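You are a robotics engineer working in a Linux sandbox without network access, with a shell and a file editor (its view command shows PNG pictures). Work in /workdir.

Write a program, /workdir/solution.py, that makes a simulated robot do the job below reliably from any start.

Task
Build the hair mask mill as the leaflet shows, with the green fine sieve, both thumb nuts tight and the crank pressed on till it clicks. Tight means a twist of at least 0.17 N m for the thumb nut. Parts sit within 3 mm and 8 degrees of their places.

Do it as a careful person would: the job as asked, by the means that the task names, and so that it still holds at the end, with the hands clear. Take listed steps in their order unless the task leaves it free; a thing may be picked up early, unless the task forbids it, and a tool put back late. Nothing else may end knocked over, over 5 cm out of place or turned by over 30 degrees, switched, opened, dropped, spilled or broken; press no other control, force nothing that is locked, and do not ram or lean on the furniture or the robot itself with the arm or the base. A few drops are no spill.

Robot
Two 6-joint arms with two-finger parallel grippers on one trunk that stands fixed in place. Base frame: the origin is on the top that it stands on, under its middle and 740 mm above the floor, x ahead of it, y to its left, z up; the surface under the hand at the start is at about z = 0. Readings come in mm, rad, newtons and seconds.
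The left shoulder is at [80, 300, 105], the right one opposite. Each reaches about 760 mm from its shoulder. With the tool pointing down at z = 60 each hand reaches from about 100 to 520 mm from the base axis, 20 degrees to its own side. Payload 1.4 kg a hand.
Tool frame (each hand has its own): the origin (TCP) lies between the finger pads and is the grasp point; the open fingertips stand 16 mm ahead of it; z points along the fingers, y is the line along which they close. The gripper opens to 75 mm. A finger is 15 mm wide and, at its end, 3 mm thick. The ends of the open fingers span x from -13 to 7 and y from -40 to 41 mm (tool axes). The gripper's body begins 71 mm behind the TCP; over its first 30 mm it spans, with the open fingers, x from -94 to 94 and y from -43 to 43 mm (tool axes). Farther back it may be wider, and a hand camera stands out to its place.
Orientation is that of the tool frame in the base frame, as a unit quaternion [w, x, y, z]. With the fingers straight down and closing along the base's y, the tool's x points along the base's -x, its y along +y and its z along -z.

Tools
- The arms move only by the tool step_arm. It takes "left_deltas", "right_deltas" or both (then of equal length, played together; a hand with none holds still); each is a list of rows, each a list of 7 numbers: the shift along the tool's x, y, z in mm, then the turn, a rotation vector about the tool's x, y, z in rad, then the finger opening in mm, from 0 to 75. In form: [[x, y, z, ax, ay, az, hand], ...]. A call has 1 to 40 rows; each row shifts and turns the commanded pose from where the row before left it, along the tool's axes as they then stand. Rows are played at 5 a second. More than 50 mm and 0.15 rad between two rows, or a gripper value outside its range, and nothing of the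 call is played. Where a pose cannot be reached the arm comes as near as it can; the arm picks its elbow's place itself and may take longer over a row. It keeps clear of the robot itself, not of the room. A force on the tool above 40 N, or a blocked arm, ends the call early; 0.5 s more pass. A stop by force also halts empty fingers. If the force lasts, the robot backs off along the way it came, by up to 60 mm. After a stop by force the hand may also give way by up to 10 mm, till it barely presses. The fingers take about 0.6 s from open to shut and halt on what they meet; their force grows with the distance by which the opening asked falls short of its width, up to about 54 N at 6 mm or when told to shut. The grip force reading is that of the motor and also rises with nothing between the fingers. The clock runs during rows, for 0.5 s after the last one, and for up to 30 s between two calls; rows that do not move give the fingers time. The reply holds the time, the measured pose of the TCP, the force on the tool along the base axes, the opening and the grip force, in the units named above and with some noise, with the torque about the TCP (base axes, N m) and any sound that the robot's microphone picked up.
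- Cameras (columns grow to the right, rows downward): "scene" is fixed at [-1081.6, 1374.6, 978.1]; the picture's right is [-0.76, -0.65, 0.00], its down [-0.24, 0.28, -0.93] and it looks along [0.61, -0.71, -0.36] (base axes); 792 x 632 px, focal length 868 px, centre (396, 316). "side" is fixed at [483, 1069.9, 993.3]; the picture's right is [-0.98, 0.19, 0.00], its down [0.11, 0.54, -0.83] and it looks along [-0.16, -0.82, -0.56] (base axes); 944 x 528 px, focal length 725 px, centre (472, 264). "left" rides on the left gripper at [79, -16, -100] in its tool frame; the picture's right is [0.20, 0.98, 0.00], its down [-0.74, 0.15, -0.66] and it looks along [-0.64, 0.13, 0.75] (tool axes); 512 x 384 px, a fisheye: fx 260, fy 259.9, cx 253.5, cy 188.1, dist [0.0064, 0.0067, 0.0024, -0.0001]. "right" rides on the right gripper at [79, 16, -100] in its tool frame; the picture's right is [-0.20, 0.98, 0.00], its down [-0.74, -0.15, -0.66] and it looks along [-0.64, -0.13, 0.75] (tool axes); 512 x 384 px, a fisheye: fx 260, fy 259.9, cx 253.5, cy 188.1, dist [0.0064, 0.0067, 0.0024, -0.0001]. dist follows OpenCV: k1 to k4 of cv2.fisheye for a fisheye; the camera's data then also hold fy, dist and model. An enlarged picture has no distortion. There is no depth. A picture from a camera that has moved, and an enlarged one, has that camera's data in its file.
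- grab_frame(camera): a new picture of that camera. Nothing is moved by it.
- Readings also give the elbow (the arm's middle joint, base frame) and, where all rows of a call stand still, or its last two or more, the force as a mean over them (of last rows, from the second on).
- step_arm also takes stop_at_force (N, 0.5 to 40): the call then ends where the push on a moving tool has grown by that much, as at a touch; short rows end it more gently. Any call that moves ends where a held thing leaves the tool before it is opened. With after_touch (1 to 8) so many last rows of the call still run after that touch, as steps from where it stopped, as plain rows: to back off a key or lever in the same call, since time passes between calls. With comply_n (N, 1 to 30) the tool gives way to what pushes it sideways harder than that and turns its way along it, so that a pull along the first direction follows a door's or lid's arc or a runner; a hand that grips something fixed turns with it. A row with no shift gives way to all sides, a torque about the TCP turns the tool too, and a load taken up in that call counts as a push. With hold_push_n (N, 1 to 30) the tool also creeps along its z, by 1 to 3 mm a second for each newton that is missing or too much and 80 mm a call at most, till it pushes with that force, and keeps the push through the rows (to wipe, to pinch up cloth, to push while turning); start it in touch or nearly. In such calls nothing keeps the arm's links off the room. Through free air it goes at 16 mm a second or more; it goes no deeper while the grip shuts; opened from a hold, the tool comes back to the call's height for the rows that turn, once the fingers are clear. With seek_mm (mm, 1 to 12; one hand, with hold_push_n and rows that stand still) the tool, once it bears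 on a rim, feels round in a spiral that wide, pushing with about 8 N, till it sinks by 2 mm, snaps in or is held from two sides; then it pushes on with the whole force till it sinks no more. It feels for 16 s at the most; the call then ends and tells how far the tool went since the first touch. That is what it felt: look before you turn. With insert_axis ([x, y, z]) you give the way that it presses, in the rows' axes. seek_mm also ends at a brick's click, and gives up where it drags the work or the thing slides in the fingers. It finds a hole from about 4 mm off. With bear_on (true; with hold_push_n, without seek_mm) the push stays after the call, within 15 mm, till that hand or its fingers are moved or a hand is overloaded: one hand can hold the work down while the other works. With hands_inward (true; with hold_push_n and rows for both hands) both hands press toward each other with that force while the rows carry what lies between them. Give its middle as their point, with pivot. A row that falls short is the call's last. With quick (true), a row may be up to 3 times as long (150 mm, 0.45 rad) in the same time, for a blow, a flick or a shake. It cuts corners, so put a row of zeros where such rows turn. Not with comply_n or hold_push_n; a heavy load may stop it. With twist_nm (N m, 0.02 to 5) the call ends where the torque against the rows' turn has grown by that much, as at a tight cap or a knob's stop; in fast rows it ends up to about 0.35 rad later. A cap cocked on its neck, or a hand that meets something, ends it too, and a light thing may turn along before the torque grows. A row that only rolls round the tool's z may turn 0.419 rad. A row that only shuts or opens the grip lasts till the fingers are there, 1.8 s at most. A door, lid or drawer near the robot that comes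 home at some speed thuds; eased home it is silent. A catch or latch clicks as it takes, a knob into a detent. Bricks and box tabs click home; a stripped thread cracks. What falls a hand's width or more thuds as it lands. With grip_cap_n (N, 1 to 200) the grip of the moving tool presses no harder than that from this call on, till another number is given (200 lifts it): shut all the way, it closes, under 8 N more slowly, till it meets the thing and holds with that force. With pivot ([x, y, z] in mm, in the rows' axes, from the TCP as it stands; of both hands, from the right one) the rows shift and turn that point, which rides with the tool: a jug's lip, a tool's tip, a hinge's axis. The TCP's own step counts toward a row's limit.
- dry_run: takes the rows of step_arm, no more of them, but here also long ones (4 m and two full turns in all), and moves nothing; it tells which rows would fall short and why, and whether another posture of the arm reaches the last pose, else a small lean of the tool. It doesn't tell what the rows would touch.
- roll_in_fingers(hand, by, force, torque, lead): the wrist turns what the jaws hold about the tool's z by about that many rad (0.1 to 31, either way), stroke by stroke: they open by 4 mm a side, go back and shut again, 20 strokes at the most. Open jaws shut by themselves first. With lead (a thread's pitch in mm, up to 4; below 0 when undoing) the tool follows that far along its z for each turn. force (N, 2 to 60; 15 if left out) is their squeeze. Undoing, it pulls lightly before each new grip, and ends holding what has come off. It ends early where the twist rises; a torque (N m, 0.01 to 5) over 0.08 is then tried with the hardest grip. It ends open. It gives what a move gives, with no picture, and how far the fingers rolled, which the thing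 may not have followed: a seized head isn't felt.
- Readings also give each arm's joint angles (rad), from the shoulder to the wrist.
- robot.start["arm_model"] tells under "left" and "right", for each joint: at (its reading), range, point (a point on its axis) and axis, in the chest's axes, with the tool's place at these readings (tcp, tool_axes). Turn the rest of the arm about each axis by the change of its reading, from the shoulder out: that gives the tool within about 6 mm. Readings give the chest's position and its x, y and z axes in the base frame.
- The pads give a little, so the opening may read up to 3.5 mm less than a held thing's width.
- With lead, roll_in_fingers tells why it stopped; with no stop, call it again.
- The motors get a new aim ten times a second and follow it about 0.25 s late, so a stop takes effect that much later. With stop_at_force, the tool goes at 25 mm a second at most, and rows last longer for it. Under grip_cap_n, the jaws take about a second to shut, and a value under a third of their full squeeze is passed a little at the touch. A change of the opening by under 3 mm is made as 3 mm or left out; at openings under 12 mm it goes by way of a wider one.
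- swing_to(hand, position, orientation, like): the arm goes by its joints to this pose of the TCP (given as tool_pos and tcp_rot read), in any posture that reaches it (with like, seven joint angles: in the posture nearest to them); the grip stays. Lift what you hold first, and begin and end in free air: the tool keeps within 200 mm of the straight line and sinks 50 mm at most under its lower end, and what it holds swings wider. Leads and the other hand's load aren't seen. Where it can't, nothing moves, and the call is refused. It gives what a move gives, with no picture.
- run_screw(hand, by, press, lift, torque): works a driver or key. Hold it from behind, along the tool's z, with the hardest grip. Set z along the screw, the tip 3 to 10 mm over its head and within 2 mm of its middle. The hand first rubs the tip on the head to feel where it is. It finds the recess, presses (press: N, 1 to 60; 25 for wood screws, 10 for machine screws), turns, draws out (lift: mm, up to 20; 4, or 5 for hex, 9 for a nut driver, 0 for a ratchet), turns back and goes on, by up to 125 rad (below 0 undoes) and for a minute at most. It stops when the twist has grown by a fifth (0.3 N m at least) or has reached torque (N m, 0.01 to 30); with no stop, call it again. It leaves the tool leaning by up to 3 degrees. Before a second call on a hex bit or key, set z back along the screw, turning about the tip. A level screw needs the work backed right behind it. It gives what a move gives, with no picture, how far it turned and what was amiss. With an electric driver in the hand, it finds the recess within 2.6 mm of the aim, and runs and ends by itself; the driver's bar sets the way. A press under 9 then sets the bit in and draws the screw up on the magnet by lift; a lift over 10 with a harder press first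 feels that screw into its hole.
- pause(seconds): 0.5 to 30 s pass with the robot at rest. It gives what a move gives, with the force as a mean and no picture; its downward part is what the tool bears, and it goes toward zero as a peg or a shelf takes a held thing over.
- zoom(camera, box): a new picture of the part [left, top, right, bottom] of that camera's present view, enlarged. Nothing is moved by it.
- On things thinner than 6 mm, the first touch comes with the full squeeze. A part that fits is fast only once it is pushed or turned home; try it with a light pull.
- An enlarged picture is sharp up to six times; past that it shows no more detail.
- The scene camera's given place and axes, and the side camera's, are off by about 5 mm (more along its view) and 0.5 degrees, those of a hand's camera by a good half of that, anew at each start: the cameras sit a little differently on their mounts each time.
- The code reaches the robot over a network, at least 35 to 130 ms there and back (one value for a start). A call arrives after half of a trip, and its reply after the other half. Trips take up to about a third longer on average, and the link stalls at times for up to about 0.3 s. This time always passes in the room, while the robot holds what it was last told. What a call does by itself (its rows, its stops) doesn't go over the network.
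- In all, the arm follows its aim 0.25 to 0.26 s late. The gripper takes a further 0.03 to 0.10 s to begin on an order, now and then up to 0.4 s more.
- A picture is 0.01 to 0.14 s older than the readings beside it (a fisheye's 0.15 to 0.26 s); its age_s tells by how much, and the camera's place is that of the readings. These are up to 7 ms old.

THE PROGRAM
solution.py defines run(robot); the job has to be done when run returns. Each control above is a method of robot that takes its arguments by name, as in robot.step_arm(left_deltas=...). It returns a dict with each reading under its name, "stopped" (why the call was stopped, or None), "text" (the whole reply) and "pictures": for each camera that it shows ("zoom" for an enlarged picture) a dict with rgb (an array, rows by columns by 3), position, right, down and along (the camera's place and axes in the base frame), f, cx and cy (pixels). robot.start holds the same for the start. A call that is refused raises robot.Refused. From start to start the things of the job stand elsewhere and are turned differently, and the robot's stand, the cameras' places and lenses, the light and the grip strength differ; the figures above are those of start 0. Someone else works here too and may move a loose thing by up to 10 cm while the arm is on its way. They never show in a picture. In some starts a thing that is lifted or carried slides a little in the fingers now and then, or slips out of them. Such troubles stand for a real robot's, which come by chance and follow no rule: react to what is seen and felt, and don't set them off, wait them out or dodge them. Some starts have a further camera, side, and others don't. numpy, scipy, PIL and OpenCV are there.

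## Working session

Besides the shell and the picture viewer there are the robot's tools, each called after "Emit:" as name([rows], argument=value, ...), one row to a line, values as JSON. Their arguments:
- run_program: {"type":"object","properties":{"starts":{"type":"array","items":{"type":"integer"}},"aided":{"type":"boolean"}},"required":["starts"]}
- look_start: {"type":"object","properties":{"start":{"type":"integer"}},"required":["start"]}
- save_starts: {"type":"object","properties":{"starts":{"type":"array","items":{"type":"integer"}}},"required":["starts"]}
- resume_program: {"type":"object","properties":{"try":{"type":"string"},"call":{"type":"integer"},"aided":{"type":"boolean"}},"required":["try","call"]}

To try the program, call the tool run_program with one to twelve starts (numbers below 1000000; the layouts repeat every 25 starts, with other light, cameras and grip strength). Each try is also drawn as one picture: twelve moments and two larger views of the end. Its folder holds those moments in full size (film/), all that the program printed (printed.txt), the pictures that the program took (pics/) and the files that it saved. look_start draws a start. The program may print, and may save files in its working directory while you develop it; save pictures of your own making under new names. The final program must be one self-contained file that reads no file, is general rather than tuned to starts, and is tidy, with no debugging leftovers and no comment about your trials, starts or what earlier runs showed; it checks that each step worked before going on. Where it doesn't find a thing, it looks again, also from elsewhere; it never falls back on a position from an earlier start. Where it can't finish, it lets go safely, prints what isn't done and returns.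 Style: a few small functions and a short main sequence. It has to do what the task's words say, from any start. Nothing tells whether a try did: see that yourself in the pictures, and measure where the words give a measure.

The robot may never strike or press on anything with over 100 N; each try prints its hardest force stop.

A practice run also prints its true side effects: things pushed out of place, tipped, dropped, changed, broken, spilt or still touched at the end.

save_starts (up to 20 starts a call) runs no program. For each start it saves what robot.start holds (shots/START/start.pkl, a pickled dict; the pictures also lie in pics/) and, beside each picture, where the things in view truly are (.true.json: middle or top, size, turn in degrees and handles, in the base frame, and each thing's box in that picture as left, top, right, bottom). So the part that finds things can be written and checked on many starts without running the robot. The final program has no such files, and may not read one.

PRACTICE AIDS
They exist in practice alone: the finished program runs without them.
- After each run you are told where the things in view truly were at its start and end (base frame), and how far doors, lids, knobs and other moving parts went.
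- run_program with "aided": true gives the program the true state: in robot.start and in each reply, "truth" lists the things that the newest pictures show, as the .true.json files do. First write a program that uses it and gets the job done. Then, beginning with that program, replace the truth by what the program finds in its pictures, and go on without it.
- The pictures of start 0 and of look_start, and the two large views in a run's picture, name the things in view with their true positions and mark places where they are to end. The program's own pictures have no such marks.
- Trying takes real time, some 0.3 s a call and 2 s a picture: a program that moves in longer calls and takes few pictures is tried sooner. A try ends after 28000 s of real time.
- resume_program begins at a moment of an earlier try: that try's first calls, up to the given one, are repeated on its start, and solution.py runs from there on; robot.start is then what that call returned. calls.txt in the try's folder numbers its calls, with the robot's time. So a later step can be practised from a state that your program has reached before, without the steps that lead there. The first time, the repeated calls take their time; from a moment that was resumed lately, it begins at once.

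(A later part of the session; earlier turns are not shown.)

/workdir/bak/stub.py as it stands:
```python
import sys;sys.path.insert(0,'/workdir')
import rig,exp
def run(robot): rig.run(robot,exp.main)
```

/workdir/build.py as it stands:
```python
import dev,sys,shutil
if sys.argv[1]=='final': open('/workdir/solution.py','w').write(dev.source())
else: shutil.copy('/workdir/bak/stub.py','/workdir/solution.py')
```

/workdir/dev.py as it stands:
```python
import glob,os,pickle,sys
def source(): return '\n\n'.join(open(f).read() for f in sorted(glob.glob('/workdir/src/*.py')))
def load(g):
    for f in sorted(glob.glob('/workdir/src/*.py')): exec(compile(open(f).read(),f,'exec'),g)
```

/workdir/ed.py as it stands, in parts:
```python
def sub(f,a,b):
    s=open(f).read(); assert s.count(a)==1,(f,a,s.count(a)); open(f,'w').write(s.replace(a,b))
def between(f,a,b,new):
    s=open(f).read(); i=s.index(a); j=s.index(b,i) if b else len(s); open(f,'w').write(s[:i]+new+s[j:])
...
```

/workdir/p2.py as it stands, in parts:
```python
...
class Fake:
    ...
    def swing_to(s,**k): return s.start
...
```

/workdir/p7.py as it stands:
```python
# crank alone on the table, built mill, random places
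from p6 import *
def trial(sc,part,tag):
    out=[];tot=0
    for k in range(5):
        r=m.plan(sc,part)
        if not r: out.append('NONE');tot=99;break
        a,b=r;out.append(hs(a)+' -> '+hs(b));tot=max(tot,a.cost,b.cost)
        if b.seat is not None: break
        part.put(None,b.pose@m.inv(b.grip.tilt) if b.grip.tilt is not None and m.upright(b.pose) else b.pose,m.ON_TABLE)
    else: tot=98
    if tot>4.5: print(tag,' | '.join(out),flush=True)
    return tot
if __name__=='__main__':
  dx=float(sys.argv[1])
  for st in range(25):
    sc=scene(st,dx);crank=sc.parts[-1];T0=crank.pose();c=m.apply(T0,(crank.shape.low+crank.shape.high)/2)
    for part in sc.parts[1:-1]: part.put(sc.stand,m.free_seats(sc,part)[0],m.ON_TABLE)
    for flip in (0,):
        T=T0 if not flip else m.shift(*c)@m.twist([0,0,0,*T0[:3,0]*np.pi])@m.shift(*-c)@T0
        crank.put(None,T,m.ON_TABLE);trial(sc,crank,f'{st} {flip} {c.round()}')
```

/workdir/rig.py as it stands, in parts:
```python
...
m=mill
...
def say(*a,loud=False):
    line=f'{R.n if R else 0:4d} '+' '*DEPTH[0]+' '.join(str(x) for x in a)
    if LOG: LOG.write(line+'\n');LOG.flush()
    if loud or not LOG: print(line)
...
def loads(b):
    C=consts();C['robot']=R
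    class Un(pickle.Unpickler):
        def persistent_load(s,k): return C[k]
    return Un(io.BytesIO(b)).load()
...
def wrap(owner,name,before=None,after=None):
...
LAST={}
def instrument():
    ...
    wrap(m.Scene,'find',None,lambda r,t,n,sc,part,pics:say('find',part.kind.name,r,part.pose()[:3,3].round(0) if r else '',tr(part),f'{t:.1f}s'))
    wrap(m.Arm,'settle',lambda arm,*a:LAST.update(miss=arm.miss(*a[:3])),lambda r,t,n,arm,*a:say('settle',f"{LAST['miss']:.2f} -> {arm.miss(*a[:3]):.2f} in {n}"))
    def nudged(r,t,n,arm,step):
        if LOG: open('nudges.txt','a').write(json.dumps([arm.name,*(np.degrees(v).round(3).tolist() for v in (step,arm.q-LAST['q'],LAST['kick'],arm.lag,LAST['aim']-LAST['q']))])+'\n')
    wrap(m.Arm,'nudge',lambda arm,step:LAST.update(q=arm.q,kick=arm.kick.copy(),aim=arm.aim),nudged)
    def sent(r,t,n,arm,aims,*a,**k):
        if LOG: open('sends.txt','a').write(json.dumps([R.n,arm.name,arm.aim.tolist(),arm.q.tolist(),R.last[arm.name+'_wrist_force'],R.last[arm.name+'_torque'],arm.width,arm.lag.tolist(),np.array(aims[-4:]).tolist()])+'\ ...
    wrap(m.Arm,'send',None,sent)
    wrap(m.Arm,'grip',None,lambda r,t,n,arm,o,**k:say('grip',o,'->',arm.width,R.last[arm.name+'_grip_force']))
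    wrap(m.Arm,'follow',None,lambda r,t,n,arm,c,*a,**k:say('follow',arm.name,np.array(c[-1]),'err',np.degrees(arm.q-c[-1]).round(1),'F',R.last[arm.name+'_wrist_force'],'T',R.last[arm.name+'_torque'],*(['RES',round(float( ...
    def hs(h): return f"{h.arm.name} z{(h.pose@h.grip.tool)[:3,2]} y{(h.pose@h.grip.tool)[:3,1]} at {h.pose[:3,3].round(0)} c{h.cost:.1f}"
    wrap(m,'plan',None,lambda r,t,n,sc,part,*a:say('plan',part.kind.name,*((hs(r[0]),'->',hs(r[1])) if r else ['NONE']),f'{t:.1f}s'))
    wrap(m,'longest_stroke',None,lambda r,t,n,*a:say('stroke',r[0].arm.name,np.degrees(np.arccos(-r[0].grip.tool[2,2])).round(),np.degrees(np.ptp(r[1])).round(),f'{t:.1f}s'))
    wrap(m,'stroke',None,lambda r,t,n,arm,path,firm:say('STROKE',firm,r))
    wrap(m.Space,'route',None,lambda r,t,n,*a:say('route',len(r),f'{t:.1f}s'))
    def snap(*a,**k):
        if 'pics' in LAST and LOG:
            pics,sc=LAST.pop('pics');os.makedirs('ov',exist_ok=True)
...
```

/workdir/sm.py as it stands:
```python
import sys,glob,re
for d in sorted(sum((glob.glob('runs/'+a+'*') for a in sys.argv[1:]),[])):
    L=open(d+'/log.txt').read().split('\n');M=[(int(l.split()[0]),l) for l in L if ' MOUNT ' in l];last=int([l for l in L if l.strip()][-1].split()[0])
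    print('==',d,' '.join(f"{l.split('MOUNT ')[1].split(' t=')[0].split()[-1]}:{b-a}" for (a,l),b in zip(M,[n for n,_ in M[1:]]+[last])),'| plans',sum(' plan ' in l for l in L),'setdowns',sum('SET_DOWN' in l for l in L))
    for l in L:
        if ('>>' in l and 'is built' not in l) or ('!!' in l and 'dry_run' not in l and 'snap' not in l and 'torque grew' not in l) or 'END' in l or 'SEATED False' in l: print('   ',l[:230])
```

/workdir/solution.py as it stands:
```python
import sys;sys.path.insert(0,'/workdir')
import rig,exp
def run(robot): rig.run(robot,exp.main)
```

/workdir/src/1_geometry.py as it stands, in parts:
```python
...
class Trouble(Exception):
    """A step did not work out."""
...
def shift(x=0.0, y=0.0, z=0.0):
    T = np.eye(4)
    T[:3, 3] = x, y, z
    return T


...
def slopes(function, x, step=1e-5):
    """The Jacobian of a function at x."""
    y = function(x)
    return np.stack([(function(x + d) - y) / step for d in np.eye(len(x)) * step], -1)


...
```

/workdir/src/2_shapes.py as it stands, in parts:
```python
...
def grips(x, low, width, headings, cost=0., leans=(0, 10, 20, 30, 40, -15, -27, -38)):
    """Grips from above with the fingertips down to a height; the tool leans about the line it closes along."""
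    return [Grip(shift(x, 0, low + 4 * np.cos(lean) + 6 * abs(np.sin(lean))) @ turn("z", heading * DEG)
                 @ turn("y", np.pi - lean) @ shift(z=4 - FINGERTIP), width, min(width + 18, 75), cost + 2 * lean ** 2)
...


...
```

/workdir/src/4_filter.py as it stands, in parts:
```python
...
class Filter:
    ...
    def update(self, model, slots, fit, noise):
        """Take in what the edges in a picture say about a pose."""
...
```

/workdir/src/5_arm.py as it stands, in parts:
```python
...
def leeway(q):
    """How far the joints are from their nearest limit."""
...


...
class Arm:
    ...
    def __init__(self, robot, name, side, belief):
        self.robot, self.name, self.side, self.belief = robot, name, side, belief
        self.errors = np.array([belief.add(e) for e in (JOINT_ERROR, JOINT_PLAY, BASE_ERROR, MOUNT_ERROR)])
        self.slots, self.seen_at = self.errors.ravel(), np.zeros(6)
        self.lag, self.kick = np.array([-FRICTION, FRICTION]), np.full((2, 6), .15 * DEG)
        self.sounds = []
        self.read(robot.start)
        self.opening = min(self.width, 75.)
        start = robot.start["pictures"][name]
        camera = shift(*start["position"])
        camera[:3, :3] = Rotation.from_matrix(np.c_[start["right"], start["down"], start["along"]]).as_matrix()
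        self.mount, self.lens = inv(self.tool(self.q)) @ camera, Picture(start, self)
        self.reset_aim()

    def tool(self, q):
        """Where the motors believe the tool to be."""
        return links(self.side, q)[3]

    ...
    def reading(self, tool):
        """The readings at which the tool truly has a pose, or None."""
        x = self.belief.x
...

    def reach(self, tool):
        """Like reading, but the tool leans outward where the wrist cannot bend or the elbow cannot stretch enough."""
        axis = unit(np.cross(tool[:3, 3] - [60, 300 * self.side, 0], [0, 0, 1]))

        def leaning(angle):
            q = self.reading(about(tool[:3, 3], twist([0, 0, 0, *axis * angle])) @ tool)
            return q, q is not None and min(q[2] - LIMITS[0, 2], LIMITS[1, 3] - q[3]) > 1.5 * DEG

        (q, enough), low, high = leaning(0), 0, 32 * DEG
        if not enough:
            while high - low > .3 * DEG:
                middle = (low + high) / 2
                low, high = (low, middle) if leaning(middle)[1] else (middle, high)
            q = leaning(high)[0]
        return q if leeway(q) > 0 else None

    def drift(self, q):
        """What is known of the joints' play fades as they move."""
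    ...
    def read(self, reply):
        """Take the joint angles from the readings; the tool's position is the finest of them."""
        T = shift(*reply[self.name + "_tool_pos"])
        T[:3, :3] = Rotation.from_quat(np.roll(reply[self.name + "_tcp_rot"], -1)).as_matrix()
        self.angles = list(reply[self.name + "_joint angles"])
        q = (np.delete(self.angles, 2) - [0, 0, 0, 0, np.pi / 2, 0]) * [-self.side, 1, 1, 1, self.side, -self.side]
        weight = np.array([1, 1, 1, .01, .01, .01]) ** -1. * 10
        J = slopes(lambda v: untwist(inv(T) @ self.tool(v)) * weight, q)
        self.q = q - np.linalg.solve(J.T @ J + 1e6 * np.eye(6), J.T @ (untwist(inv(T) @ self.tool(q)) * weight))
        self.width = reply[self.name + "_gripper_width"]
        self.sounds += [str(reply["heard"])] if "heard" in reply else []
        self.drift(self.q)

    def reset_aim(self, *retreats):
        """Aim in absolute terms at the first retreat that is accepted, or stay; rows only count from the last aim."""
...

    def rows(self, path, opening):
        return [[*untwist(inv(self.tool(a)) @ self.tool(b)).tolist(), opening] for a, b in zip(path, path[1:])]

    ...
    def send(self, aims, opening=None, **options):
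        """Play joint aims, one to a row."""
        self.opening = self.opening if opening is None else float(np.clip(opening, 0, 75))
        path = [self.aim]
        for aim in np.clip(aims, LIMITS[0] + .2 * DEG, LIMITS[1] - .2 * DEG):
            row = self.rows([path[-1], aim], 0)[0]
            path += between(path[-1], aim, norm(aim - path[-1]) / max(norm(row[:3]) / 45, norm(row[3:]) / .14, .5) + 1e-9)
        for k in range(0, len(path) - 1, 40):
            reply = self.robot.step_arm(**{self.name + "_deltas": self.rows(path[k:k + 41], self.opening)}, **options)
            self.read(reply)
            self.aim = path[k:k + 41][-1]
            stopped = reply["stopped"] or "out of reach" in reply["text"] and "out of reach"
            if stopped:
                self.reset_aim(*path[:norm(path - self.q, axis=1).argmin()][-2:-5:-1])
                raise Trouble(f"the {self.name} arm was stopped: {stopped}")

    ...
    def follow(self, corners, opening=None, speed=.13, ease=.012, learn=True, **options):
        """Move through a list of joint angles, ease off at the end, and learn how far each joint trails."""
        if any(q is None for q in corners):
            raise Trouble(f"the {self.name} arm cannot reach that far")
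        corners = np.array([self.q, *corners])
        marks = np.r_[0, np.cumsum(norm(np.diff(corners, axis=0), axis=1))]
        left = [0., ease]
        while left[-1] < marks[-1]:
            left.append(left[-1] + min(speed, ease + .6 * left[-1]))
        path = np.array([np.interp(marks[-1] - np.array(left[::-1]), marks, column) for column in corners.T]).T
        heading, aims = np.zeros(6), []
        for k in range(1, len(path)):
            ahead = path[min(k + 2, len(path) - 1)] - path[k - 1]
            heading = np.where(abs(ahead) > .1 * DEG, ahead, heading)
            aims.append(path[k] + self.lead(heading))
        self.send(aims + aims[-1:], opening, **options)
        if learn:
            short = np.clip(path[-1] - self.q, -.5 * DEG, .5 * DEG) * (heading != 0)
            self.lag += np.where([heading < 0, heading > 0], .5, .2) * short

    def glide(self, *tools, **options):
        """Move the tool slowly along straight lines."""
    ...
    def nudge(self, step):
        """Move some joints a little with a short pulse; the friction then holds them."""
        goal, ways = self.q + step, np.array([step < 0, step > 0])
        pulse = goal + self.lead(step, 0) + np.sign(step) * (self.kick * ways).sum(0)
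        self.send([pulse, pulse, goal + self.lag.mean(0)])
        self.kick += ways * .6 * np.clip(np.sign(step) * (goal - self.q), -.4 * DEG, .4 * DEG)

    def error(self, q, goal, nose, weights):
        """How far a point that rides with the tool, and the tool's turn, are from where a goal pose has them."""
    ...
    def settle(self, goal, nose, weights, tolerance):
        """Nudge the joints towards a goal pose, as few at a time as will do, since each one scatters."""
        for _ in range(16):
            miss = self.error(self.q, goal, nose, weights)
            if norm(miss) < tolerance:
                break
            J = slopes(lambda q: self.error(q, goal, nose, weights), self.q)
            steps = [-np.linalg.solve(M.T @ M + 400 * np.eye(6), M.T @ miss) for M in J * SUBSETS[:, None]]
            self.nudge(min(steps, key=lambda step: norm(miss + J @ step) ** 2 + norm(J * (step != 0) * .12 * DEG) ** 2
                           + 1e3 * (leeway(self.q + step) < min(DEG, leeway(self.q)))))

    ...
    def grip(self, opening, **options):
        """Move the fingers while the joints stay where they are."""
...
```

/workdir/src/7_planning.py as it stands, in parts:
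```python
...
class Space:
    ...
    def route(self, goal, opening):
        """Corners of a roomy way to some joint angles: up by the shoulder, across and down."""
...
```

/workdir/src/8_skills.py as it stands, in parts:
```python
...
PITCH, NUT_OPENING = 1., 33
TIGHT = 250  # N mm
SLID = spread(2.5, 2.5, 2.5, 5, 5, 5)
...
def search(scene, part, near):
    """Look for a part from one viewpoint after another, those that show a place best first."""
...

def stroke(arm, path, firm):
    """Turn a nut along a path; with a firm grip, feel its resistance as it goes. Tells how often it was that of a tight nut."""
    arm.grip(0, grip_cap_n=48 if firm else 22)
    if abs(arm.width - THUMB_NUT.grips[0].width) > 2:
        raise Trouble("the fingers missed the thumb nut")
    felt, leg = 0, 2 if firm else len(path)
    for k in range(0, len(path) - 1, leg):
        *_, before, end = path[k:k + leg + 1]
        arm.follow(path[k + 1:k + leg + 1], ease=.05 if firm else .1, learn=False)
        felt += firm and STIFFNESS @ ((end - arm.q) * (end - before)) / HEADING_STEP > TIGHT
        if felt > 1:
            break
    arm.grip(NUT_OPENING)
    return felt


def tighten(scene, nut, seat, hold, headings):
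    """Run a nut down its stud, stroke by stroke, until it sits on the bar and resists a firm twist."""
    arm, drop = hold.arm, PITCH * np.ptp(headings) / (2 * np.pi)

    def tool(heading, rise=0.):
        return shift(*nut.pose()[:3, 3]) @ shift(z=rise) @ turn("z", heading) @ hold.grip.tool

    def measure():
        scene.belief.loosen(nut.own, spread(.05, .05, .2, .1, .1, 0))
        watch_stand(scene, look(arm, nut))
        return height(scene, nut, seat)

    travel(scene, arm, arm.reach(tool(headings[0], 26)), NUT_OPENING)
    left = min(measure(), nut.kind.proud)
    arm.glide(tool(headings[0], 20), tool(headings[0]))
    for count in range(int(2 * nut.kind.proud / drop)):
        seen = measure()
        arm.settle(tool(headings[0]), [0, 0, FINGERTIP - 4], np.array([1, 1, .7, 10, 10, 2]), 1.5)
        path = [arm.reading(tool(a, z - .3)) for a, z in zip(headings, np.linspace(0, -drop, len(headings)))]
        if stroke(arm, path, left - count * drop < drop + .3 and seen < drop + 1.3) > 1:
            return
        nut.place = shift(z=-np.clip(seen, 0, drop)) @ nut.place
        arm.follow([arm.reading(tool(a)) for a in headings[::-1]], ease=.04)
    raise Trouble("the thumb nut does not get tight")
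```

```bash
cd /workdir && cat > /tmp/n2.py <<'E'
import glob,re,numpy as np,rig,sys,collections
from rig import m
np.set_printoptions(precision=2,suppress=True,linewidth=250)
class X: pass
for d in sorted(glob.glob('runs/02[5-9]*')+glob.glob('runs/03[0-4]*')):
    try: L=open(d+'/log.txt').read().split('\n')
    except: continue
    got=collections.defaultdict(list)
    for l in L:
        r=re.search(r'follow (\w+) \[([^\]]*)\] err \[([^\]]*)\]',l)
        if r:
            q=np.array(r[2].split(),float);e=np.array(r[3].split(),float)
            if len(q)==6 and q[3]>1.44: got[r[1]].append((round(q[3],2),round(q[3]+np.radians(e[3]),3)))
    ck=sorted(glob.glob(d+'/ck/*mount*'))
    off=None
    if ck:
        try:
            sc=rig.loads(open(ck[-1],'rb').read())[0];off={a.name:np.degrees(sc.belief.x[a.errors[0]]) for a in sc.arms}
        except Exception as e: off=str(e)[:40]
    for k,v in got.items(): print(d,k,sorted(set(v))[-5:],off[k] if isinstance(off,dict) else off)
E
./r /tmp/n2.py | sed 's/np.float64//g'
```

```text
runs/026_start103 right [((1.51), (1.515)), ((1.51), (1.519)), ((1.51), (1.524)), ((1.51), (1.526)), ((1.51), (1.529))] [ 1.02  0.31 -0.45 -3.28 -1.46 -4.33]
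runs/026_start105 left [((1.46), (1.451)), ((1.49), (1.488)), ((1.51), (1.52))] [-0.1   0.83 -0.06 -2.01 -0.81  1.78]
runs/026_start105 right [((1.5), (1.509))] [-0.12  0.83  0.48  0.41 -0.26 -3.91]
runs/026_start109 left [((1.49), (1.481))] [0.14 0.41 0.36 5.05 1.65 2.17]
runs/026_start109 right [((1.51), (1.505)), ((1.51), (1.508)), ((1.51), (1.512)), ((1.51), (1.513)), ((1.51), (1.515))] [ 0.99  0.95  0.15 -1.6  -0.82  1.64]
runs/026_start112 right [((1.5), (1.5)), ((1.51), (1.507)), ((1.53), (1.523))] [ 0.88  0.07 -0.01 -1.72 -1.1  -0.37]
runs/027_start100 right [((1.51), (1.507)), ((1.51), (1.512)), ((1.51), (1.517)), ((1.51), (1.524)), ((1.51), (1.527))] [ 0.72  0.2   0.18 -3.28 -0.53 -3.03]
runs/027_start112 right [((1.47), (1.47)), ((1.5), (1.5)), ((1.51), (1.501)), ((1.51), (1.508)), ((1.51), (1.51))] [ 0.68  0.44 -0.2  -1.69 -0.94 -0.37]
runs/027_start112 left [((1.45), (1.448))] [ 0.38  0.63  0.19  2.6   0.5  -2.27]
runs/029_start122 right [((1.49), (1.493)), ((1.51), (1.51)), ((1.51), (1.513)), ((1.51), (1.515)), ((1.51), (1.524))] [ 0.12  0.37  0.13 -1.42  2.16 -0.65]
runs/029_start124 right [((1.47), (1.468)), ((1.51), (1.513)), ((1.51), (1.515))] [-0.22  0.48  0.26  1.44 -0.02 -2.79]
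runs/030_start115 left [((1.45), (1.445)), ((1.51), (1.486))] [ 0.52  0.17  0.41  4.15 -0.4   1.51]
runs/030_start115 right [((1.5), (1.497)), ((1.5), (1.498)), ((1.5), (1.5)), ((1.5), (1.505)), ((1.5), (1.507))] [ 1.04  1.17  0.11 -1.31 -2.   -1.45]
runs/030_start119 right [((1.45), (1.447)), ((1.48), (1.487)), ((1.49), (1.488))] [-0.22  1.01 -0.04  3.24  3.55  1.29]
runs/030_start121 right [((1.47), (1.47)), ((1.47), (1.48)), ((1.5), (1.505)), ((1.51), (1.501)), ((1.51), (1.512))] [ 0.51  0.6   0.38 -1.16 -1.63 -2.05]
runs/030_start124 right [((1.5), (1.502)), ((1.51), (1.503)), ((1.51), (1.505)), ((1.51), (1.512)), ((1.51), (1.515))] [-0.35  0.57  0.24  1.39 -0.04 -2.77]
runs/030_start124 left [((1.46), (1.46)), ((1.47), (1.468)), ((1.5), (1.502)), ((1.51), (1.508))] [ 0.36  0.43  0.54  1.18 -3.29  0.93]
runs/032_start201 left [((1.5), (1.5)), ((1.51), (1.508)), ((1.51), (1.512)), ((1.51), (1.519)), ((1.51), (1.52))] [ 0.21  0.71  0.01 -2.2   0.54  2.09]
runs/032_start201 right [((1.47), (1.463)), ((1.47), (1.465)), ((1.47), (1.468)), ((1.47), (1.47)), ((1.51), (1.522))] [ 0.32  0.12 -0.03 -5.74  1.45 -0.28]
runs/032_start215 left [((1.48), (1.482)), ((1.49), (1.492)), ((1.5), (1.474)), ((1.5), (1.477)), ((1.51), (1.505))] [ 0.47  0.51 -0.08  4.29 -0.42  1.67]
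runs/032_start215 right [((1.49), (1.488)), ((1.5), (1.498)), ((1.5), (1.502)), ((1.51), (1.508)), ((1.51), (1.513))] [ 0.81  1.05 -0.03 -1.11 -2.03 -1.42]
runs/033_start201 left [((1.47), (1.472)), ((1.47), (1.473)), ((1.47), (1.475)), ((1.47), (1.477)), ((1.51), (1.522))] None
runs/034_start202 right [((1.48), (1.471)), ((1.48), (1.475)), ((1.48), (1.478)), ((1.49), (1.488)), ((1.5), (1.498))] [ 0.45  0.34  0.27  0.42  0.76 -2.65]
runs/034_start202 left [((1.45), (1.415)), ((1.45), (1.443)), ((1.47), (1.388)), ((1.49), (1.46)), ((1.51), (1.461))] [0.58 0.71 0.14 6.46 0.85 0.14]
runs/034_start213 right [((1.46), (1.455)), ((1.5), (1.507)), ((1.51), (1.508)), ((1.51), (1.526))] [ 0.33  0.36 -0.21  1.24  0.84  0.91]
runs/034_start213 left [((1.48), (1.475)), ((1.48), (1.485)), ((1.49), (1.492)), ((1.51), (1.508)), ((1.51), (1.51))] [ 0.01  1.32 -0.13  3.76  0.55  0.54]
```

```bash
cd /workdir && cp -r src bak/c10 && cat ed.py && grep -n "leeway\|LIMITS\|reset_aim" src/*.py rig.py p2.py p6.py p7.py | cut -c1-170
```

```text
def sub(f,a,b):
    s=open(f).read(); assert s.count(a)==1,(f,a,s.count(a)); open(f,'w').write(s.replace(a,b))
def between(f,a,b,new):
    s=open(f).read(); i=s.index(a); j=s.index(b,i) if b else len(s); open(f,'w').write(s[:i]+new+s[j:])
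G,S,C,F,A,SC,P,K,M=['src/%s.py'%n for n in ('1_geometry','2_shapes','3_camera','4_filter','5_arm','6_scene','7_planning','8_skills','9_main')]
src/5_arm.py:4:LIMITS = np.array([[-2.58, -1.536, .6, -1.536, -1.535, -2.059], [2.58, 2.059, 3.054, 1.536, 1.535, 2.059]])
src/5_arm.py:42:def leeway(q):
src/5_arm.py:44:    return -1. if q is None else min((q - LIMITS[0]).min(), (LIMITS[1] - q).min())
src/5_arm.py:68:        self.reset_aim()
src/5_arm.py:99:            return q, q is not None and min(q[2] - LIMITS[0, 2], LIMITS[1, 3] - q[3]) > 1.5 * DEG
src/5_arm.py:107:        return q if leeway(q) > 0 else None
src/5_arm.py:127:    def reset_aim(self, *retreats):
src/5_arm.py:130:            self.aim = np.clip(q, LIMITS[0] + DEG, LIMITS[1] - DEG)
src/5_arm.py:142:        corners = [self.aim, *np.clip(corners, LIMITS[0] + DEG, LIMITS[1] - DEG)]
src/5_arm.py:153:        for aim in np.clip(aims, LIMITS[0] + .2 * DEG, LIMITS[1] - .2 * DEG):
src/5_arm.py:162:                self.reset_aim(*path[:norm(path - self.q, axis=1).argmin()][-2:-5:-1])
src/5_arm.py:227:                           + 1e3 * (leeway(self.q + step) < min(DEG, leeway(self.q)))))
src/7_planning.py:81:        routes = [route for route in routes if min(map(leeway, route[1:])) > -DEG and min(map(outreach, route)) > 40]
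src/7_planning.py:112:            if leeway(q) > -3 * DEG and q[3] > 1 or leeway(q) > 2 * DEG:
src/7_planning.py:113:                room = min(leeway(q), leeway(arm.reading(shift(z=rise) @ T @ grip.tool))) if rise else leeway(q)
src/7_planning.py:212:        roomy = [leeway(q) > 3 * DEG and space.crowding(q, grip.opening, grip.width, 3) < 1.5 for q in qs]
```

```bash
cd /workdir && cat > /tmp/e.py <<'E'
from ed import *
between(A,'def leeway(q):','def between(','')
sub(A,'''        self.sounds = []
        self.read(robot.start)''','''        self.sounds, self.played = [], 0
        self.read(robot.start)''')
sub(A,'        self.reset_aim()\n','        self.anchor(self.q)\n')
sub(A,'''    def reach(self, tool):''','''    def leeway(self, q):
        """How far some readings are from their nearest limit."""
        return -1. if q is None else min((q - self.limits[0]).min(), (self.limits[1] - q).min())

    def reach(self, tool):''')
sub(A,'min(q[2] - LIMITS[0, 2], LIMITS[1, 3] - q[3])','min(q[2] - self.limits[0, 2], self.limits[1, 3] - q[3])')
sub(A,'return q if leeway(q) > 0 else None','return q if self.leeway(q) > 0 else None')
sub(A,'(leeway(self.q + step) < min(DEG, leeway(self.q)))','(self.leeway(self.q + step) < min(DEG, self.leeway(self.q)))')
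sub(A,'''        self.width = reply[self.name + "_gripper_width"]
''','''        self.width, self.torque = reply[self.name + "_gripper_width"], reply[self.name + "_torque"][2]
''')
sub(A,'''        self.drift(self.q)

''','''        outward = np.array([[-1], [1]])  # a joint whose reading is off meets its true stop early
        self.limits = LIMITS - outward * np.clip(outward * self.belief.x[self.errors[0]] - DEG, 0, 6 * DEG)
        self.drift(self.q)

''')
between(A,'    def reset_aim(','    def rows(','''    def anchor(self, *aims):
        """Set the first aim that is accepted in absolute terms; rows only count from the last aim, and their errors add up."""
        for q in aims:
            self.aim, self.played = np.clip(q, LIMITS[0] + .2 * DEG, LIMITS[1] - .2 * DEG), 0
            T = self.tool(self.aim)
            orientation = np.roll(Rotation.from_matrix(T[:3, :3]).as_quat(), 1).tolist()
            with contextlib.suppress(self.robot.Refused):
                return self.read(self.robot.swing_to(hand=self.name, position=T[:3, 3].tolist(),
                                                     orientation=orientation, like=self.angles))

    def renew_aim(self):
        if self.played > 40 and self.leeway(self.aim) > DEG:
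            self.anchor(self.aim)

''')
sub(A,'self.played = np.clip(q, LIMITS[0] + .2 * DEG, LIMITS[1] - .2 * DEG), 0','self.played = np.clip(q, LIMITS[0] + DEG, LIMITS[1] - DEG), 0')
sub(A,'''            self.aim = path[k:k + 41][-1]
''','''            self.aim, self.played = path[k:k + 41][-1], self.played + len(path[k + 1:k + 41])
''')
sub(A,'self.reset_aim(*path[:norm(path - self.q, axis=1).argmin()][-2:-5:-1])','self.anchor(*path[:norm(path - self.q, axis=1).argmin()][-2:-5:-1], self.q)')
sub(A,'''        if learn:
            short = np.clip(path[-1] - self.q, -.5 * DEG, .5 * DEG) * (heading != 0)
            self.lag += np.where([heading < 0, heading > 0], .5, .2) * short
''','''        if learn:
            self.renew_aim()
            short = np.clip(path[-1] - self.q, -.5 * DEG, .5 * DEG) * (heading != 0)
            self.lag += np.where([heading < 0, heading > 0], .5, .2) * short
''')
sub(A,'''-.4 * DEG, .4 * DEG)
''','''-.4 * DEG, .4 * DEG)
        self.kick = np.clip(self.kick, -.6 * DEG, 1.2 * DEG)
''')
sub(A,'''                break
            J = slopes(lambda q: self.error''','''                break
            self.renew_aim()
            J = slopes(lambda q: self.error''')
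sub(P,'min(map(leeway, route[1:]))','min(map(self.arm.leeway, route[1:]))')
sub(P,'''            if leeway(q) > -3 * DEG and q[3] > 1 or leeway(q) > 2 * DEG:
                room = min(leeway(q), leeway(arm.reading(shift(z=rise) @ T @ grip.tool))) if rise else leeway(q)
''','''            room = arm.leeway(q)
            if room > -3 * DEG and q[3] > 1 or room > 2 * DEG:
                room = min(room, arm.leeway(arm.reading(shift(z=rise) @ T @ grip.tool))) if rise else room
''')
sub(P,'roomy = [leeway(q)','roomy = [arm.leeway(q)')
sub(K,'TIGHT = 250  # N mm','TIGHT, DRAG = .2, .12  # N m: the twist of a tight nut, and the least that the joints add to it')
between(K,'def stroke(','def tighten(','''def stroke(arm, path, firm):
    """Turn a nut along a path; with a firm grip, feel its twist as it goes. Tells how often it was that of a tight nut."""
    drag = max(-arm.torque, DRAG)
    arm.grip(0, grip_cap_n=48 if firm else 22)
    if abs(arm.width - THUMB_NUT.grips[0].width) > 2:
        raise Trouble("the fingers missed the thumb nut")
    felt, leg = 0, 2 if firm else len(path)
    for k in range(1, len(path), leg):
        arm.follow(path[k:k + leg], ease=.05 if firm else .1, learn=False)
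        felt += firm and arm.torque > drag + TIGHT
        if felt > 1:
            break
    arm.grip(NUT_OPENING)
    return felt


''')
E
./r /tmp/e.py; grep -n "RES" runs/03[34]*/log.txt | awk '{print $1,$(NF-2),$NF}' | tr -d ']' | sed 's/runs.//;s/.log.txt:[0-9]*:/ /' | awk '{a[$1]=a[$1]" "$2"/"$3} END{for(k in a) print k,a[k]}'; grep -h -B1 -A0 "obs stand" runs/034_start213/log.txt | grep follow | tail -30 | cut -c1-200
```

```text
034_start202  0.06/43 0.07/77 0.07/28 0.08/92 0.04/126 0.05/165 0.07/1 0.03/107 0.09/134 0.02/128 0.1/163 0.12/150 0.13/140 0.13/226 0.2/240 0.28/299 0.45/436 0.12/73 0.11/134 0.15/199 0.12/195 0.08/215 1001/0.14 1009/0.12 1019/0.13 1028/0.12 1040/0.12 1051/0.1 1060/0.14 1069/0.1 1080/0.09 1081/0.12 1082/0.17 1083/0.15 1084/0.15 1085/0.2 1086/0.36 1087/0.45 1325/170.0 1373/160.0
033_start201  0.06/22.1 0.12/22.1 0.09/22.1 0.12/22.1 0.08/22.1 0.1/22.1 0.07/22.1 0.08/22.1 0.11/21.6 0.07/21.6 0.08/21.6 0.06/21.6 0.1/21.8 0.1/21.8 0.08/21.8 0.08/21.8 0.12/22.1 0.1/21.6 0.08/21.8 0.07/22.1 0.12/21.6 0.08/21.6 0.07/22.1 0.08/22.1 0.14/21.8 0.09/21.6 0.08/22.1 0.1/21.8 0.07/21.6 0.1/22.1 0.12/22.1 0.11/21.8 0.11/21.8 0.13/22.1 0.12/22.1 0.07/22.1 0.1/22.1 0.1/22.1 0.12/22.1 0.15/21.8 0.16/21.8 0.13/22.4 0.14/21.8 0.21/22.1 0.12/22.1 0.26/21.8 0.13/22.1 0.23/21.8 0.1/22.4 0.29/21.6 0.21/22.1 0.24/21.6 0.2/22.1 0.31/21.6 0.23/22.1 0.28/21.6 0.24/22.1 0.26/21.3 0.35/21.8 0.16/21.6 0.39/21.8 0.14/21.6 0.35/21.8 0.15/21.6 0.39/21.6 0.22/21.6 0.5/21.3 0.45/21.8 0.27/21.3 0.38/21.8 0.3/21.3 0.51/21.8 0.27/21.3 0.43/21.8 0.32/21.3 0.54/21.6 0.23/21.6 0.65/21.6 0.22/21.6 0.68/21.3 0.36/21.6 -0.4/21.6 -0.37/21.6 -0.2/21.3 -0.5/21.0 -0.57/21.3 -0.43/21.3 -0.29/21.3 -0.23/21.3
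034_start213  0.13/82 0.1/149 0.11/211 0.07/175 0.11/158 0.1/152 0.08/77 0.13/64 0.1/89 0.07/72 0.09/66 0.12/126 0.12/72 0.13/89 0.12/73 0.17/64 0.17/39 0.11/4 0.12/40 0.12/9 0.14/41 0.15/29 0.21/105 0.3/247 0.36/421 0.31/296 0.1/7 0.1/22 0.07/58 0.1/186 0.09/214 0.07/215 0.11/135 0.1/233 0.1/187 0.12/154 0.1/137 0.15/182 0.11/192 0.13/168 0.19/239 0.38/331 0.55/489 160.0/t1
 303  follow left [-0.93  0.38  1.09  1.51  0.14 -1.43] err [ 0.4  0.2  0.1 -0.1 -0.4  0.2] F [-4.7, 7.8, -5.6] T [-0.1, 0.04, -0.09]
 306  follow left [-0.94  0.42  1.15  1.48  0.14 -1.44] err [-0.2 -0.1  0.6 -0.5  0.1 -0.2] F [0.3, 1.2, 2.5] T [-0.02, 0.11, -0.09]
 314  follow left [-0.93  0.42  1.15  1.47  0.14 -1.44] err [-0.1  0.4 -0.3  0.1 -0.1  0.2] F [0.2, -1.6, -2.5] T [-0.09, 0.03, -0.09]
 324  follow left [-0.93  0.42  1.15  1.47  0.14 -1.43] err [ 0.   0.3 -0.3  0.4 -0.2  0.2] F [-7.2, 8.1, -6.1] T [-0.13, 0.07, -0.08]
 332  follow left [-0.93  0.41  1.16  1.47  0.14 -1.43] err [-0.  -0.1  0.3  0.1  0.1  0.1] F [-5.5, 6.4, -5.9] T [-0.08, 0.01, -0.08]
 340  follow left [-0.93  0.41  1.16  1.47  0.14 -1.43] err [ 0.1  0.2 -0.8  0.3 -0.   0.2] F [-3.0, 3.6, -3.6] T [-0.07, 0.02, -0.09]
 353  follow left [-0.93  0.41  1.16  1.46  0.14 -1.43] err [ 0.1 -0.2  0.3 -0.7  0.1 -0. ] F [-2.4, 2.1, -0.5] T [-0.09, 0.01, -0.13]
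 363  follow left [-0.93  0.41  1.16  1.46  0.14 -1.43] err [-0.1 -0.1  0.3 -0.4 -0.1  0. ] F [-2.6, 3.0, -2.3] T [-0.1, 0.02, -0.06]
 372  follow left [-0.93  0.41  1.17  1.46  0.14 -1.43] err [ 0.1 -0.1 -0.6  0.2 -0.2 -0.1] F [-2.0, 1.8, -2.8] T [-0.09, 0.04, -0.08]
 382  follow left [-0.93  0.41  1.17  1.46  0.14 -1.43] err [ 0.2 -0.  -0.4  0.4 -0.   0.3] F [-2.6, 2.6, -4.4] T [-0.12, 0.05, -0.08]
 392  follow left [-0.93  0.41  1.17  1.46  0.14 -1.43] err [ 0.2 -0.1  0.1  0.3 -0.2  0.3] F [-5.5, 7.0, -5.4] T [-0.08, 0.04, -0.07]
 401  follow left [-0.93  0.41  1.18  1.45  0.14 -1.43] err [ 0.1 -0.   0.3 -0.1  0.1  0.1] F [-4.3, 6.1, -5.0] T [-0.08, 0.02, -0.1]
 409  follow left [-0.93  0.41  1.18  1.45  0.14 -1.43] err [-0.1 -0.1  0.1 -0.3  0.  -0. ] F [-3.4, 3.9, -2.6] T [-0.1, 0.02, -0.12]
 417  follow left [-0.93  0.41  1.18  1.45  0.14 -1.43] err [ 0.1 -0.2  0.3  0.1 -0.1  0.2] F [-4.0, 5.1, -3.5] T [-0.09, 0.06, -0.13]
 437  follow left [-0.93  0.41  1.18  1.45  0.14 -1.43] err [-0.  -0.  -0.4  0.4  0.1  0. ] F [-5.4, 7.9, -6.0] T [-0.14, 0.04, -0.07]
 488   follow left [-1.02 -0.07  1.7   1.41  0.21  1.85] err [ 0.1 -0.3  0.1  0.2 -0.1  0.1] F [-3.4, 5.3, -4.7] T [-0.1, -0.01, 0.03]
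 493  follow left [-0.68  0.03  1.54  1.51  0.14 -1.79] err [ 0.5  0.2 -0.4 -0.  -1.   0. ] F [-5.2, 2.3, -3.8] T [0.01, -0.09, -0.07]
 496  follow left [-0.68  0.05  1.62  1.45  0.14 -1.79] err [ 0.2 -0.5 -0.1  0.   0.4 -0.2] F [5.4, -3.8, 3.5] T [0.01, 0.17, -0.12]
 505  follow left [-0.68  0.04  1.62  1.44  0.14 -1.79] err [-0.  -0.6  0.6  0.3 -0.4  0.1] F [1.5, -2.9, -1.0] T [0.0, -0.09, -0.06]
 514  follow left [-0.68  0.04  1.62  1.44  0.14 -1.79] err [ 0.1 -0.1 -0.3  0.3 -0.4  0.6] F [3.6, -5.1, 2.0] T [0.03, -0.1, -0.05]
 522  follow left [-0.69  0.04  1.63  1.44  0.14 -1.79] err [-0.3 -0.1 -0.2  0.8 -0.  -0.3] F [-0.6, -1.1, 0.3] T [0.07, -0.11, -0.06]
 531  follow left [-0.69  0.04  1.63  1.44  0.14 -1.79] err [-0.2 -0.1 -0.3  0.5 -0.2 -0. ] F [0.1, -2.5, 0.4] T [0.06, -0.11, -0.1]
 542  follow left [-0.69  0.04  1.63  1.43  0.14 -1.79] err [-0.1 -0.  -0.1  0.4  0.1 -0.3] F [0.2, -1.6, 0.7] T [0.02, -0.08, -0.05]
 550  follow left [-0.69  0.04  1.64  1.43  0.14 -1.79] err [-0.3  0.   0.2  0.   0.  -0.3] F [-2.1, -0.4, -0.2] T [-0.01, -0.11, -0.09]
 558  follow left [-0.69  0.04  1.64  1.43  0.14 -1.79] err [ 0.1 -0.1  0.2  0.1 -0.1  0.1] F [2.0, -2.1, 0.8] T [0.03, -0.07, -0.04]
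 566  follow left [-0.69  0.04  1.64  1.43  0.14 -1.79] err [ 0.2 -0.1  0.2  0.2  0.   0.3] F [-2.3, 0.7, 0.0] T [0.01, -0.08, -0.04]
 575  follow left [-0.69  0.04  1.64  1.42  0.14 -1.79] err [-0.3 -0.5 -0.2  0.2  0.1 -0.3] F [3.3, -2.7, 0.2] T [-0.02, -0.09, -0.07]
 584  follow left [-0.69  0.04  1.65  1.42  0.14 -1.79] err [-0.  -0.2  0.1  0.5 -0.1  0. ] F [-1.8, 0.6, -0.3] T [0.0, -0.09, -0.07]
 644   follow right [ 1.3   0.31  1.45  1.22 -0.49 -1.89] err [-0.  -0.  -0.1  0.4  0.  -0. ] F [-0.8, -5.9, -4.6] T [0.1, -0.01, -0.02]
 710    follow right [ 0.98  0.48  0.87  1.46  0.19 -0.57] err [-0.  -0.6  0.6 -0.3  0.  -0.1] F [-6.4, -9.7, -8.7] T [0.08, -0.08, -0.03]
```

```bash
cd /workdir && python3 - <<'E'
s=open('rig.py').read()
s=s.replace("""*(['RES',round(float(m.STIFFNESS@((c[-1]-arm.q)*(c[-1]-c[-2]))/m.HEADING_STEP))] if k.get('learn',1)==False and 'ease' in k and len(c)>1 else [])""","""*(['RES'] if k.get('learn',1)==False and 'ease' in k else [])""")
s=s.replace("""    wrap(m.Arm,'grip',""","""    wrap(m.Arm,'anchor',lambda arm,*a:LAST.update(aq=arm.q if hasattr(arm,'q') else 0),lambda r,t,n,arm,*a:say('anchor',arm.name,np.degrees(arm.q-LAST['aq']).round(1),'' if n else 'REFUSED'))
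    wrap(m.Arm,'grip',""")
open('rig.py','w').write(s)
E
echo '{"skip":0,"keep":0}' > cfg.json; ./r build.py stub; ./r -c "import rig"
```

```text
(no output)
```

Emit:
run_program(starts=[204,206], aided=true)

```text
start 204: the program ran to its end; ended at 1196 s after 842 calls; force stops 0; side effects: none; picture: runs/037_start204/film.png
truly, at the start (base frame, mm): catch cup middle [137.0, -25.0, 29.0], turned 90.0 degrees; mill hopper middle [200.0, -249.0, 23.0], turned 175.0 degrees; fine sieve middle [481.0, -329.0, 13.0], turned -45.0 degrees; mill paddle middle [307.0, -424.0, 36.0], turned -5.0 degrees; bridge bar middle [375.0, -185.0, 5.0], turned 92.0 degrees; spacer ring middle [310.0, -225.0, 5.0], turned -51.0 degrees; thumb nut middle [354.0, 158.0, 7.0], turned -100.0 degrees; thumb nut middle [225.0, 125.0, 7.0], turned -52.0 degrees; crank middle [468.0, -36.0, 10.0], turned 173.0 degrees; thumb screw middle [396.0, 298.0, 16.0], turned -90.0 degrees; yellow comb row middle [411.0, 361.0, 21.0], turned -90.0 degrees; red comb row middle [411.0, 397.0, 21.0], turned -90.0 degrees; blue comb row middle [411.0, 433.0, 21.0], turned -90.0 degrees; brush back middle [291.0, 412.0, 16.0], turned -90.0 degrees; green comb row middle [411.0, 469.0, 21.0], turned -90.0 degrees; coarse sieve middle [266.0, -152.0, 13.0], turned -90.0 degrees
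truly, at the end (base frame, mm): catch cup middle [330.0, -3.0, 43.0], turned 94.0 degrees; mill hopper middle [331.0, -1.0, 97.0], turned -90.0 degrees; fine sieve middle [331.0, -1.0, 90.0], turned -33.0 degrees; mill paddle middle [333.0, 1.0, 116.0], turned 148.0 degrees; bridge bar middle [331.0, -1.0, 125.0], turned 90.0 degrees; spacer ring middle [331.0, -1.0, 134.0], turned -74.0 degrees; thumb nut middle [331.0, -62.0, 137.0], turned -165.0 degrees; thumb nut middle [332.0, 58.0, 137.0], turned -84.0 degrees; crank middle [331.0, -19.0, 159.0], turned -90.0 degrees; brush back middle [291.0, 412.0, 16.0], turned -90.0 degrees; thumb screw middle [396.0, 298.0, 16.0], turned -90.0 degrees; coarse sieve middle [266.0, -152.0, 13.0], turned -90.0 degrees; yellow comb row middle [411.0, 361.0, 21.0], turned -90.0 degrees; red comb row middle [411.0, 397.0, 21.0], turned -90.0 degrees; blue comb row middle [411.0, 433.0, 21.0], turned -90.0 degrees; green comb row middle [411.0, 469.0, 21.0], turned -90.0 degrees
 842 >> The mill is built.
 842 calls 842 pics 270 t 1196 wall 2177 cpu 171

start 206: the program ran to its end; ended at 1262 s after 868 calls; force stops 0; side effects: none; picture: runs/037_start206/film.png
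truly, at the start (base frame, mm): catch cup middle [381.0, -147.0, 29.0], turned 62.0 degrees; mill hopper middle [292.0, -316.0, 23.0], turned 92.0 degrees; fine sieve middle [186.0, -104.0, 13.0], turned 4.0 degrees; mill paddle middle [160.0, -349.0, 36.0], turned -105.0 degrees; bridge bar middle [449.0, 91.0, 5.0], turned -54.0 degrees; spacer ring middle [422.0, -34.0, 5.0], turned -8.0 degrees; thumb nut middle [256.0, 112.0, 7.0], turned -151.0 degrees; thumb nut middle [320.0, 201.0, 7.0], turned -166.0 degrees; crank middle [139.0, 47.0, 10.0], turned -74.0 degrees; thumb screw middle [396.0, 298.0, 16.0], turned -90.0 degrees; yellow comb row middle [411.0, 361.0, 21.0], turned -90.0 degrees; red comb row middle [411.0, 397.0, 21.0], turned -90.0 degrees; blue comb row middle [411.0, 433.0, 21.0], turned -90.0 degrees; brush back middle [291.0, 412.0, 16.0], turned -90.0 degrees; green comb row middle [411.0, 469.0, 21.0], turned -90.0 degrees; coarse sieve middle [266.0, -152.0, 13.0], turned -90.0 degrees
truly, at the end (base frame, mm): catch cup middle [331.0, -2.0, 43.0], turned 117.0 degrees; mill hopper middle [330.0, -1.0, 97.0], turned -90.0 degrees; fine sieve middle [331.0, -2.0, 90.0], turned 27.0 degrees; mill paddle middle [332.0, -5.0, 116.0], turned 30.0 degrees; bridge bar middle [330.0, -2.0, 125.0], turned -90.0 degrees; spacer ring middle [331.0, -2.0, 134.0], turned -121.0 degrees; thumb nut middle [332.0, -62.0, 137.0], turned 163.0 degrees; thumb nut middle [331.0, 58.0, 137.0], turned 125.0 degrees; crank middle [331.0, -19.0, 159.0], turned -90.0 degrees; brush back middle [291.0, 412.0, 16.0], turned -90.0 degrees; thumb screw middle [396.0, 298.0, 16.0], turned -90.0 degrees; coarse sieve middle [266.0, -152.0, 13.0], turned -90.0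 degrees; yellow comb row middle [411.0, 361.0, 21.0], turned -90.0 degrees; red comb row middle [411.0, 397.0, 21.0], turned -90.0 degrees; blue comb row middle [411.0, 433.0, 21.0], turned -90.0 degrees; green comb row middle [411.0, 469.0, 21.0], turned -90.0 degrees
 716  >> Trying again: the spacer ring is not where it was.
 868 >> The mill is built.
 868 calls 868 pics 264 t 1262 wall 2207 cpu 195
```

```bash
cd /workdir && ./r sm.py 037; for d in runs/037*; do echo $d; grep "RES$" $d/log.txt | awk '{printf "%s ", $(NF-1)}' | tr -d ']'; echo; grep STROKE $d/log.txt | awk '{printf "%s%s ", substr($3,1,1),$4}'; echo; grep -c anchor $d/log.txt; grep anchor $d/log.txt | sed 's/.*anchor//' | awk 'NR%6==0' | head -12; grep settle $d/log.txt | awk '{printf "%s>%s/%s ", $3,$5,$7}'; echo; done
```

```text
== runs/037_start204 cup:35 hopper:60 sieve:35 paddle:37 bar:43 nut:188 nut:266 ring:43 crank:91 | plans 11 setdowns 2
== runs/037_start206 cup:51 hopper:46 sieve:41 paddle:51 bar:54 nut:224 nut:199 ring:60 crank:98 | plans 12 setdowns 2
     716  >> Trying again: the spacer ring is not where it was.
runs/037_start204
0.09 0.06 0.09 0.1 0.06 0.11 0.08 0.11 0.09 0.06 0.05 0.09 0.09 0.11 0.08 0.12 0.08 0.12 0.11 0.14 0.1 0.12 0.16 0.23 0.39 0.56 0.12 0.09 0.09 0.13 0.14 0.11 0.13 0.11 0.15 0.12 0.11 0.13 0.12 0.11 0.1 0.08 0.12 0.13 0.12 0.11 0.1 0.11 0.18 0.25 0.46 0.26 0.56 
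F0 F0 F0 F0 F0 F0 F0 F0 F0 F0 F0 F0 T0 T2 F0 F0 F0 F0 F0 F0 F0 F0 F0 F0 F0 F0 T0 T2 
65
 left [-0.  0. -0. -0. -0. -0.] 
 right [ 0. -0. -0.  0.  0.  0.] 
 right [-0.  0.  0. -0. -0. -0.] 
 left [-0.  0. -0. -0. -0. -0.] 
 left [-0.   0.  -0.   0.2  0.2 -0.3] 
 left [ 0.  -0.   0.   0.   0.  -0.2] 
 left [-0.  -0.   0.1 -0.  -0.   0. ] 
 right [ 0.  -0.   0.  -0.  -0.  -0.2] 
 right [ 0.  -0.   0.   0.  -0.  -0.2] 
 left [ 0.1 -0.  -0.   0.  -0.   0. ] 
0.41>0.41/0 2.05>0.75/1 0.87>0.87/0 1.46>1.46/0 1.19>1.19/0 1.43>1.43/0 2.16>0.53/2 0.87>0.87/0 1.59>0.57/1 0.60>0.60/0 1.00>0.50/3 2.30>0.34/1 1.36>1.36/0 1.91>0.93/1 1.24>1.24/0 0.77>0.77/0 1.08>1.08/0 0.59>0.59/0 1.54>1.07/1 1.74>1.20/1 0.59>0.59/0 0.87>0.87/0 0.56>0.56/0 0.76>0.76/0 0.69>0.69/0 0.63>0.63/0 2.53>0.49/5 1.02>0.43/1 1.46>0.43/2 2.46>0.41/6 0.75>0.29/1 3.74>0.47/3 0.76>0.27/9 2.14>0.46/6 1.06>0.48/3 2.26>0.68/1 1.84>0.66/1 0.55>0.55/0 1.50>1.50/0 1.25>1.25/0 1.27>1.27/0 1.51>0.50/1 1.16>1.16/0 0.27>0.27/0 0.98>0.98/0 0.24>0.24/0 1.38>1.38/0 0.75>0.75/0 0.88>0.88/0 0.76>0.76/0 1.45>0.63/3 1.12>0.45/2 5.29>7.24/18 1.03>1.03/0 1.91>0.75/7 
runs/037_start206
0.13 0.12 0.09 0.12 0.1 0.07 0.08 0.09 0.15 0.07 0.12 0.13 0.07 0.11 0.11 0.1 0.1 0.06 0.11 0.09 0.12 0.11 0.09 0.07 0.12 0.09 0.09 0.14 0.3 0.48 0.23 0.55 0.1 0.1 0.09 0.1 0.09 0.1 0.11 0.1 0.09 0.12 0.11 0.13 0.11 0.08 0.09 0.13 0.11 0.1 0.09 0.1 0.12 0.11 0.12 0.13 0.13 0.21 0.31 0.42 0.6 
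F0 F0 F0 F0 F0 F0 F0 F0 F0 F0 F0 F0 F0 F0 F0 F0 T0 T2 F0 F0 F0 F0 F0 F0 F0 F0 F0 F0 F0 F0 F0 T0 T2 
69
 left [-0.  -0.   0.  -0.1 -0.  -0. ] 
 right [-0.  -0.   0.1 -0.  -0.   0.1] 
 right [ 0.  0.  0. -0.  0.  0.] 
 left [ 0. -0.  0. -0.  0.  0.] 
 left [ 0.  -0.   0.   0.   0.  -0.2] 
 left [-0.   0.  -0.2  0.1  0.  -0.1] 
 left [-0. -0.  0.  0. -0. -0.] 
 right [ 0.   0.  -0.1  0.1  0.  -0.2] 
 right [ 0.   0.  -0.1  0.1 -0.  -0.2] 
 right [-0.  -0.   0.  -0.   0.   0.1] 
 left [ 0.1  0.1 -0.  -0.  -0.1  0. ] 
1.39>1.39/0 2.87>0.75/2 1.51>0.91/2 0.38>0.38/0 1.76>0.47/7 0.93>0.93/0 2.23>0.62/4 1.21>1.21/0 1.87>0.46/13 0.51>0.51/0 1.39>0.65/3 1.89>0.54/4 0.76>0.76/0 0.90>0.47/2 1.36>1.36/0 1.54>0.43/1 1.55>0.45/1 1.83>0.79/1 1.08>1.08/0 1.73>1.08/1 0.60>0.60/0 0.65>0.65/0 1.33>1.33/0 1.23>1.23/0 1.20>1.20/0 1.53>0.91/1 1.01>1.01/0 1.36>1.36/0 0.54>0.54/0 0.99>0.99/0 0.87>0.87/0 0.94>0.94/0 0.84>0.84/0 2.74>0.35/1 1.38>1.38/0 1.48>1.48/0 1.86>0.84/1 2.22>0.63/1 1.76>0.27/1 0.39>0.39/0 0.88>0.88/0 1.34>1.34/0 1.47>1.47/0 0.96>0.96/0 0.92>0.92/0 2.20>0.53/1 1.21>1.21/0 2.19>1.02/2 1.04>1.04/0 0.92>0.92/0 0.93>0.43/3 1.85>0.45/1 1.22>1.22/0 0.63>0.63/0 1.30>1.30/0 1.42>0.33/2 
```

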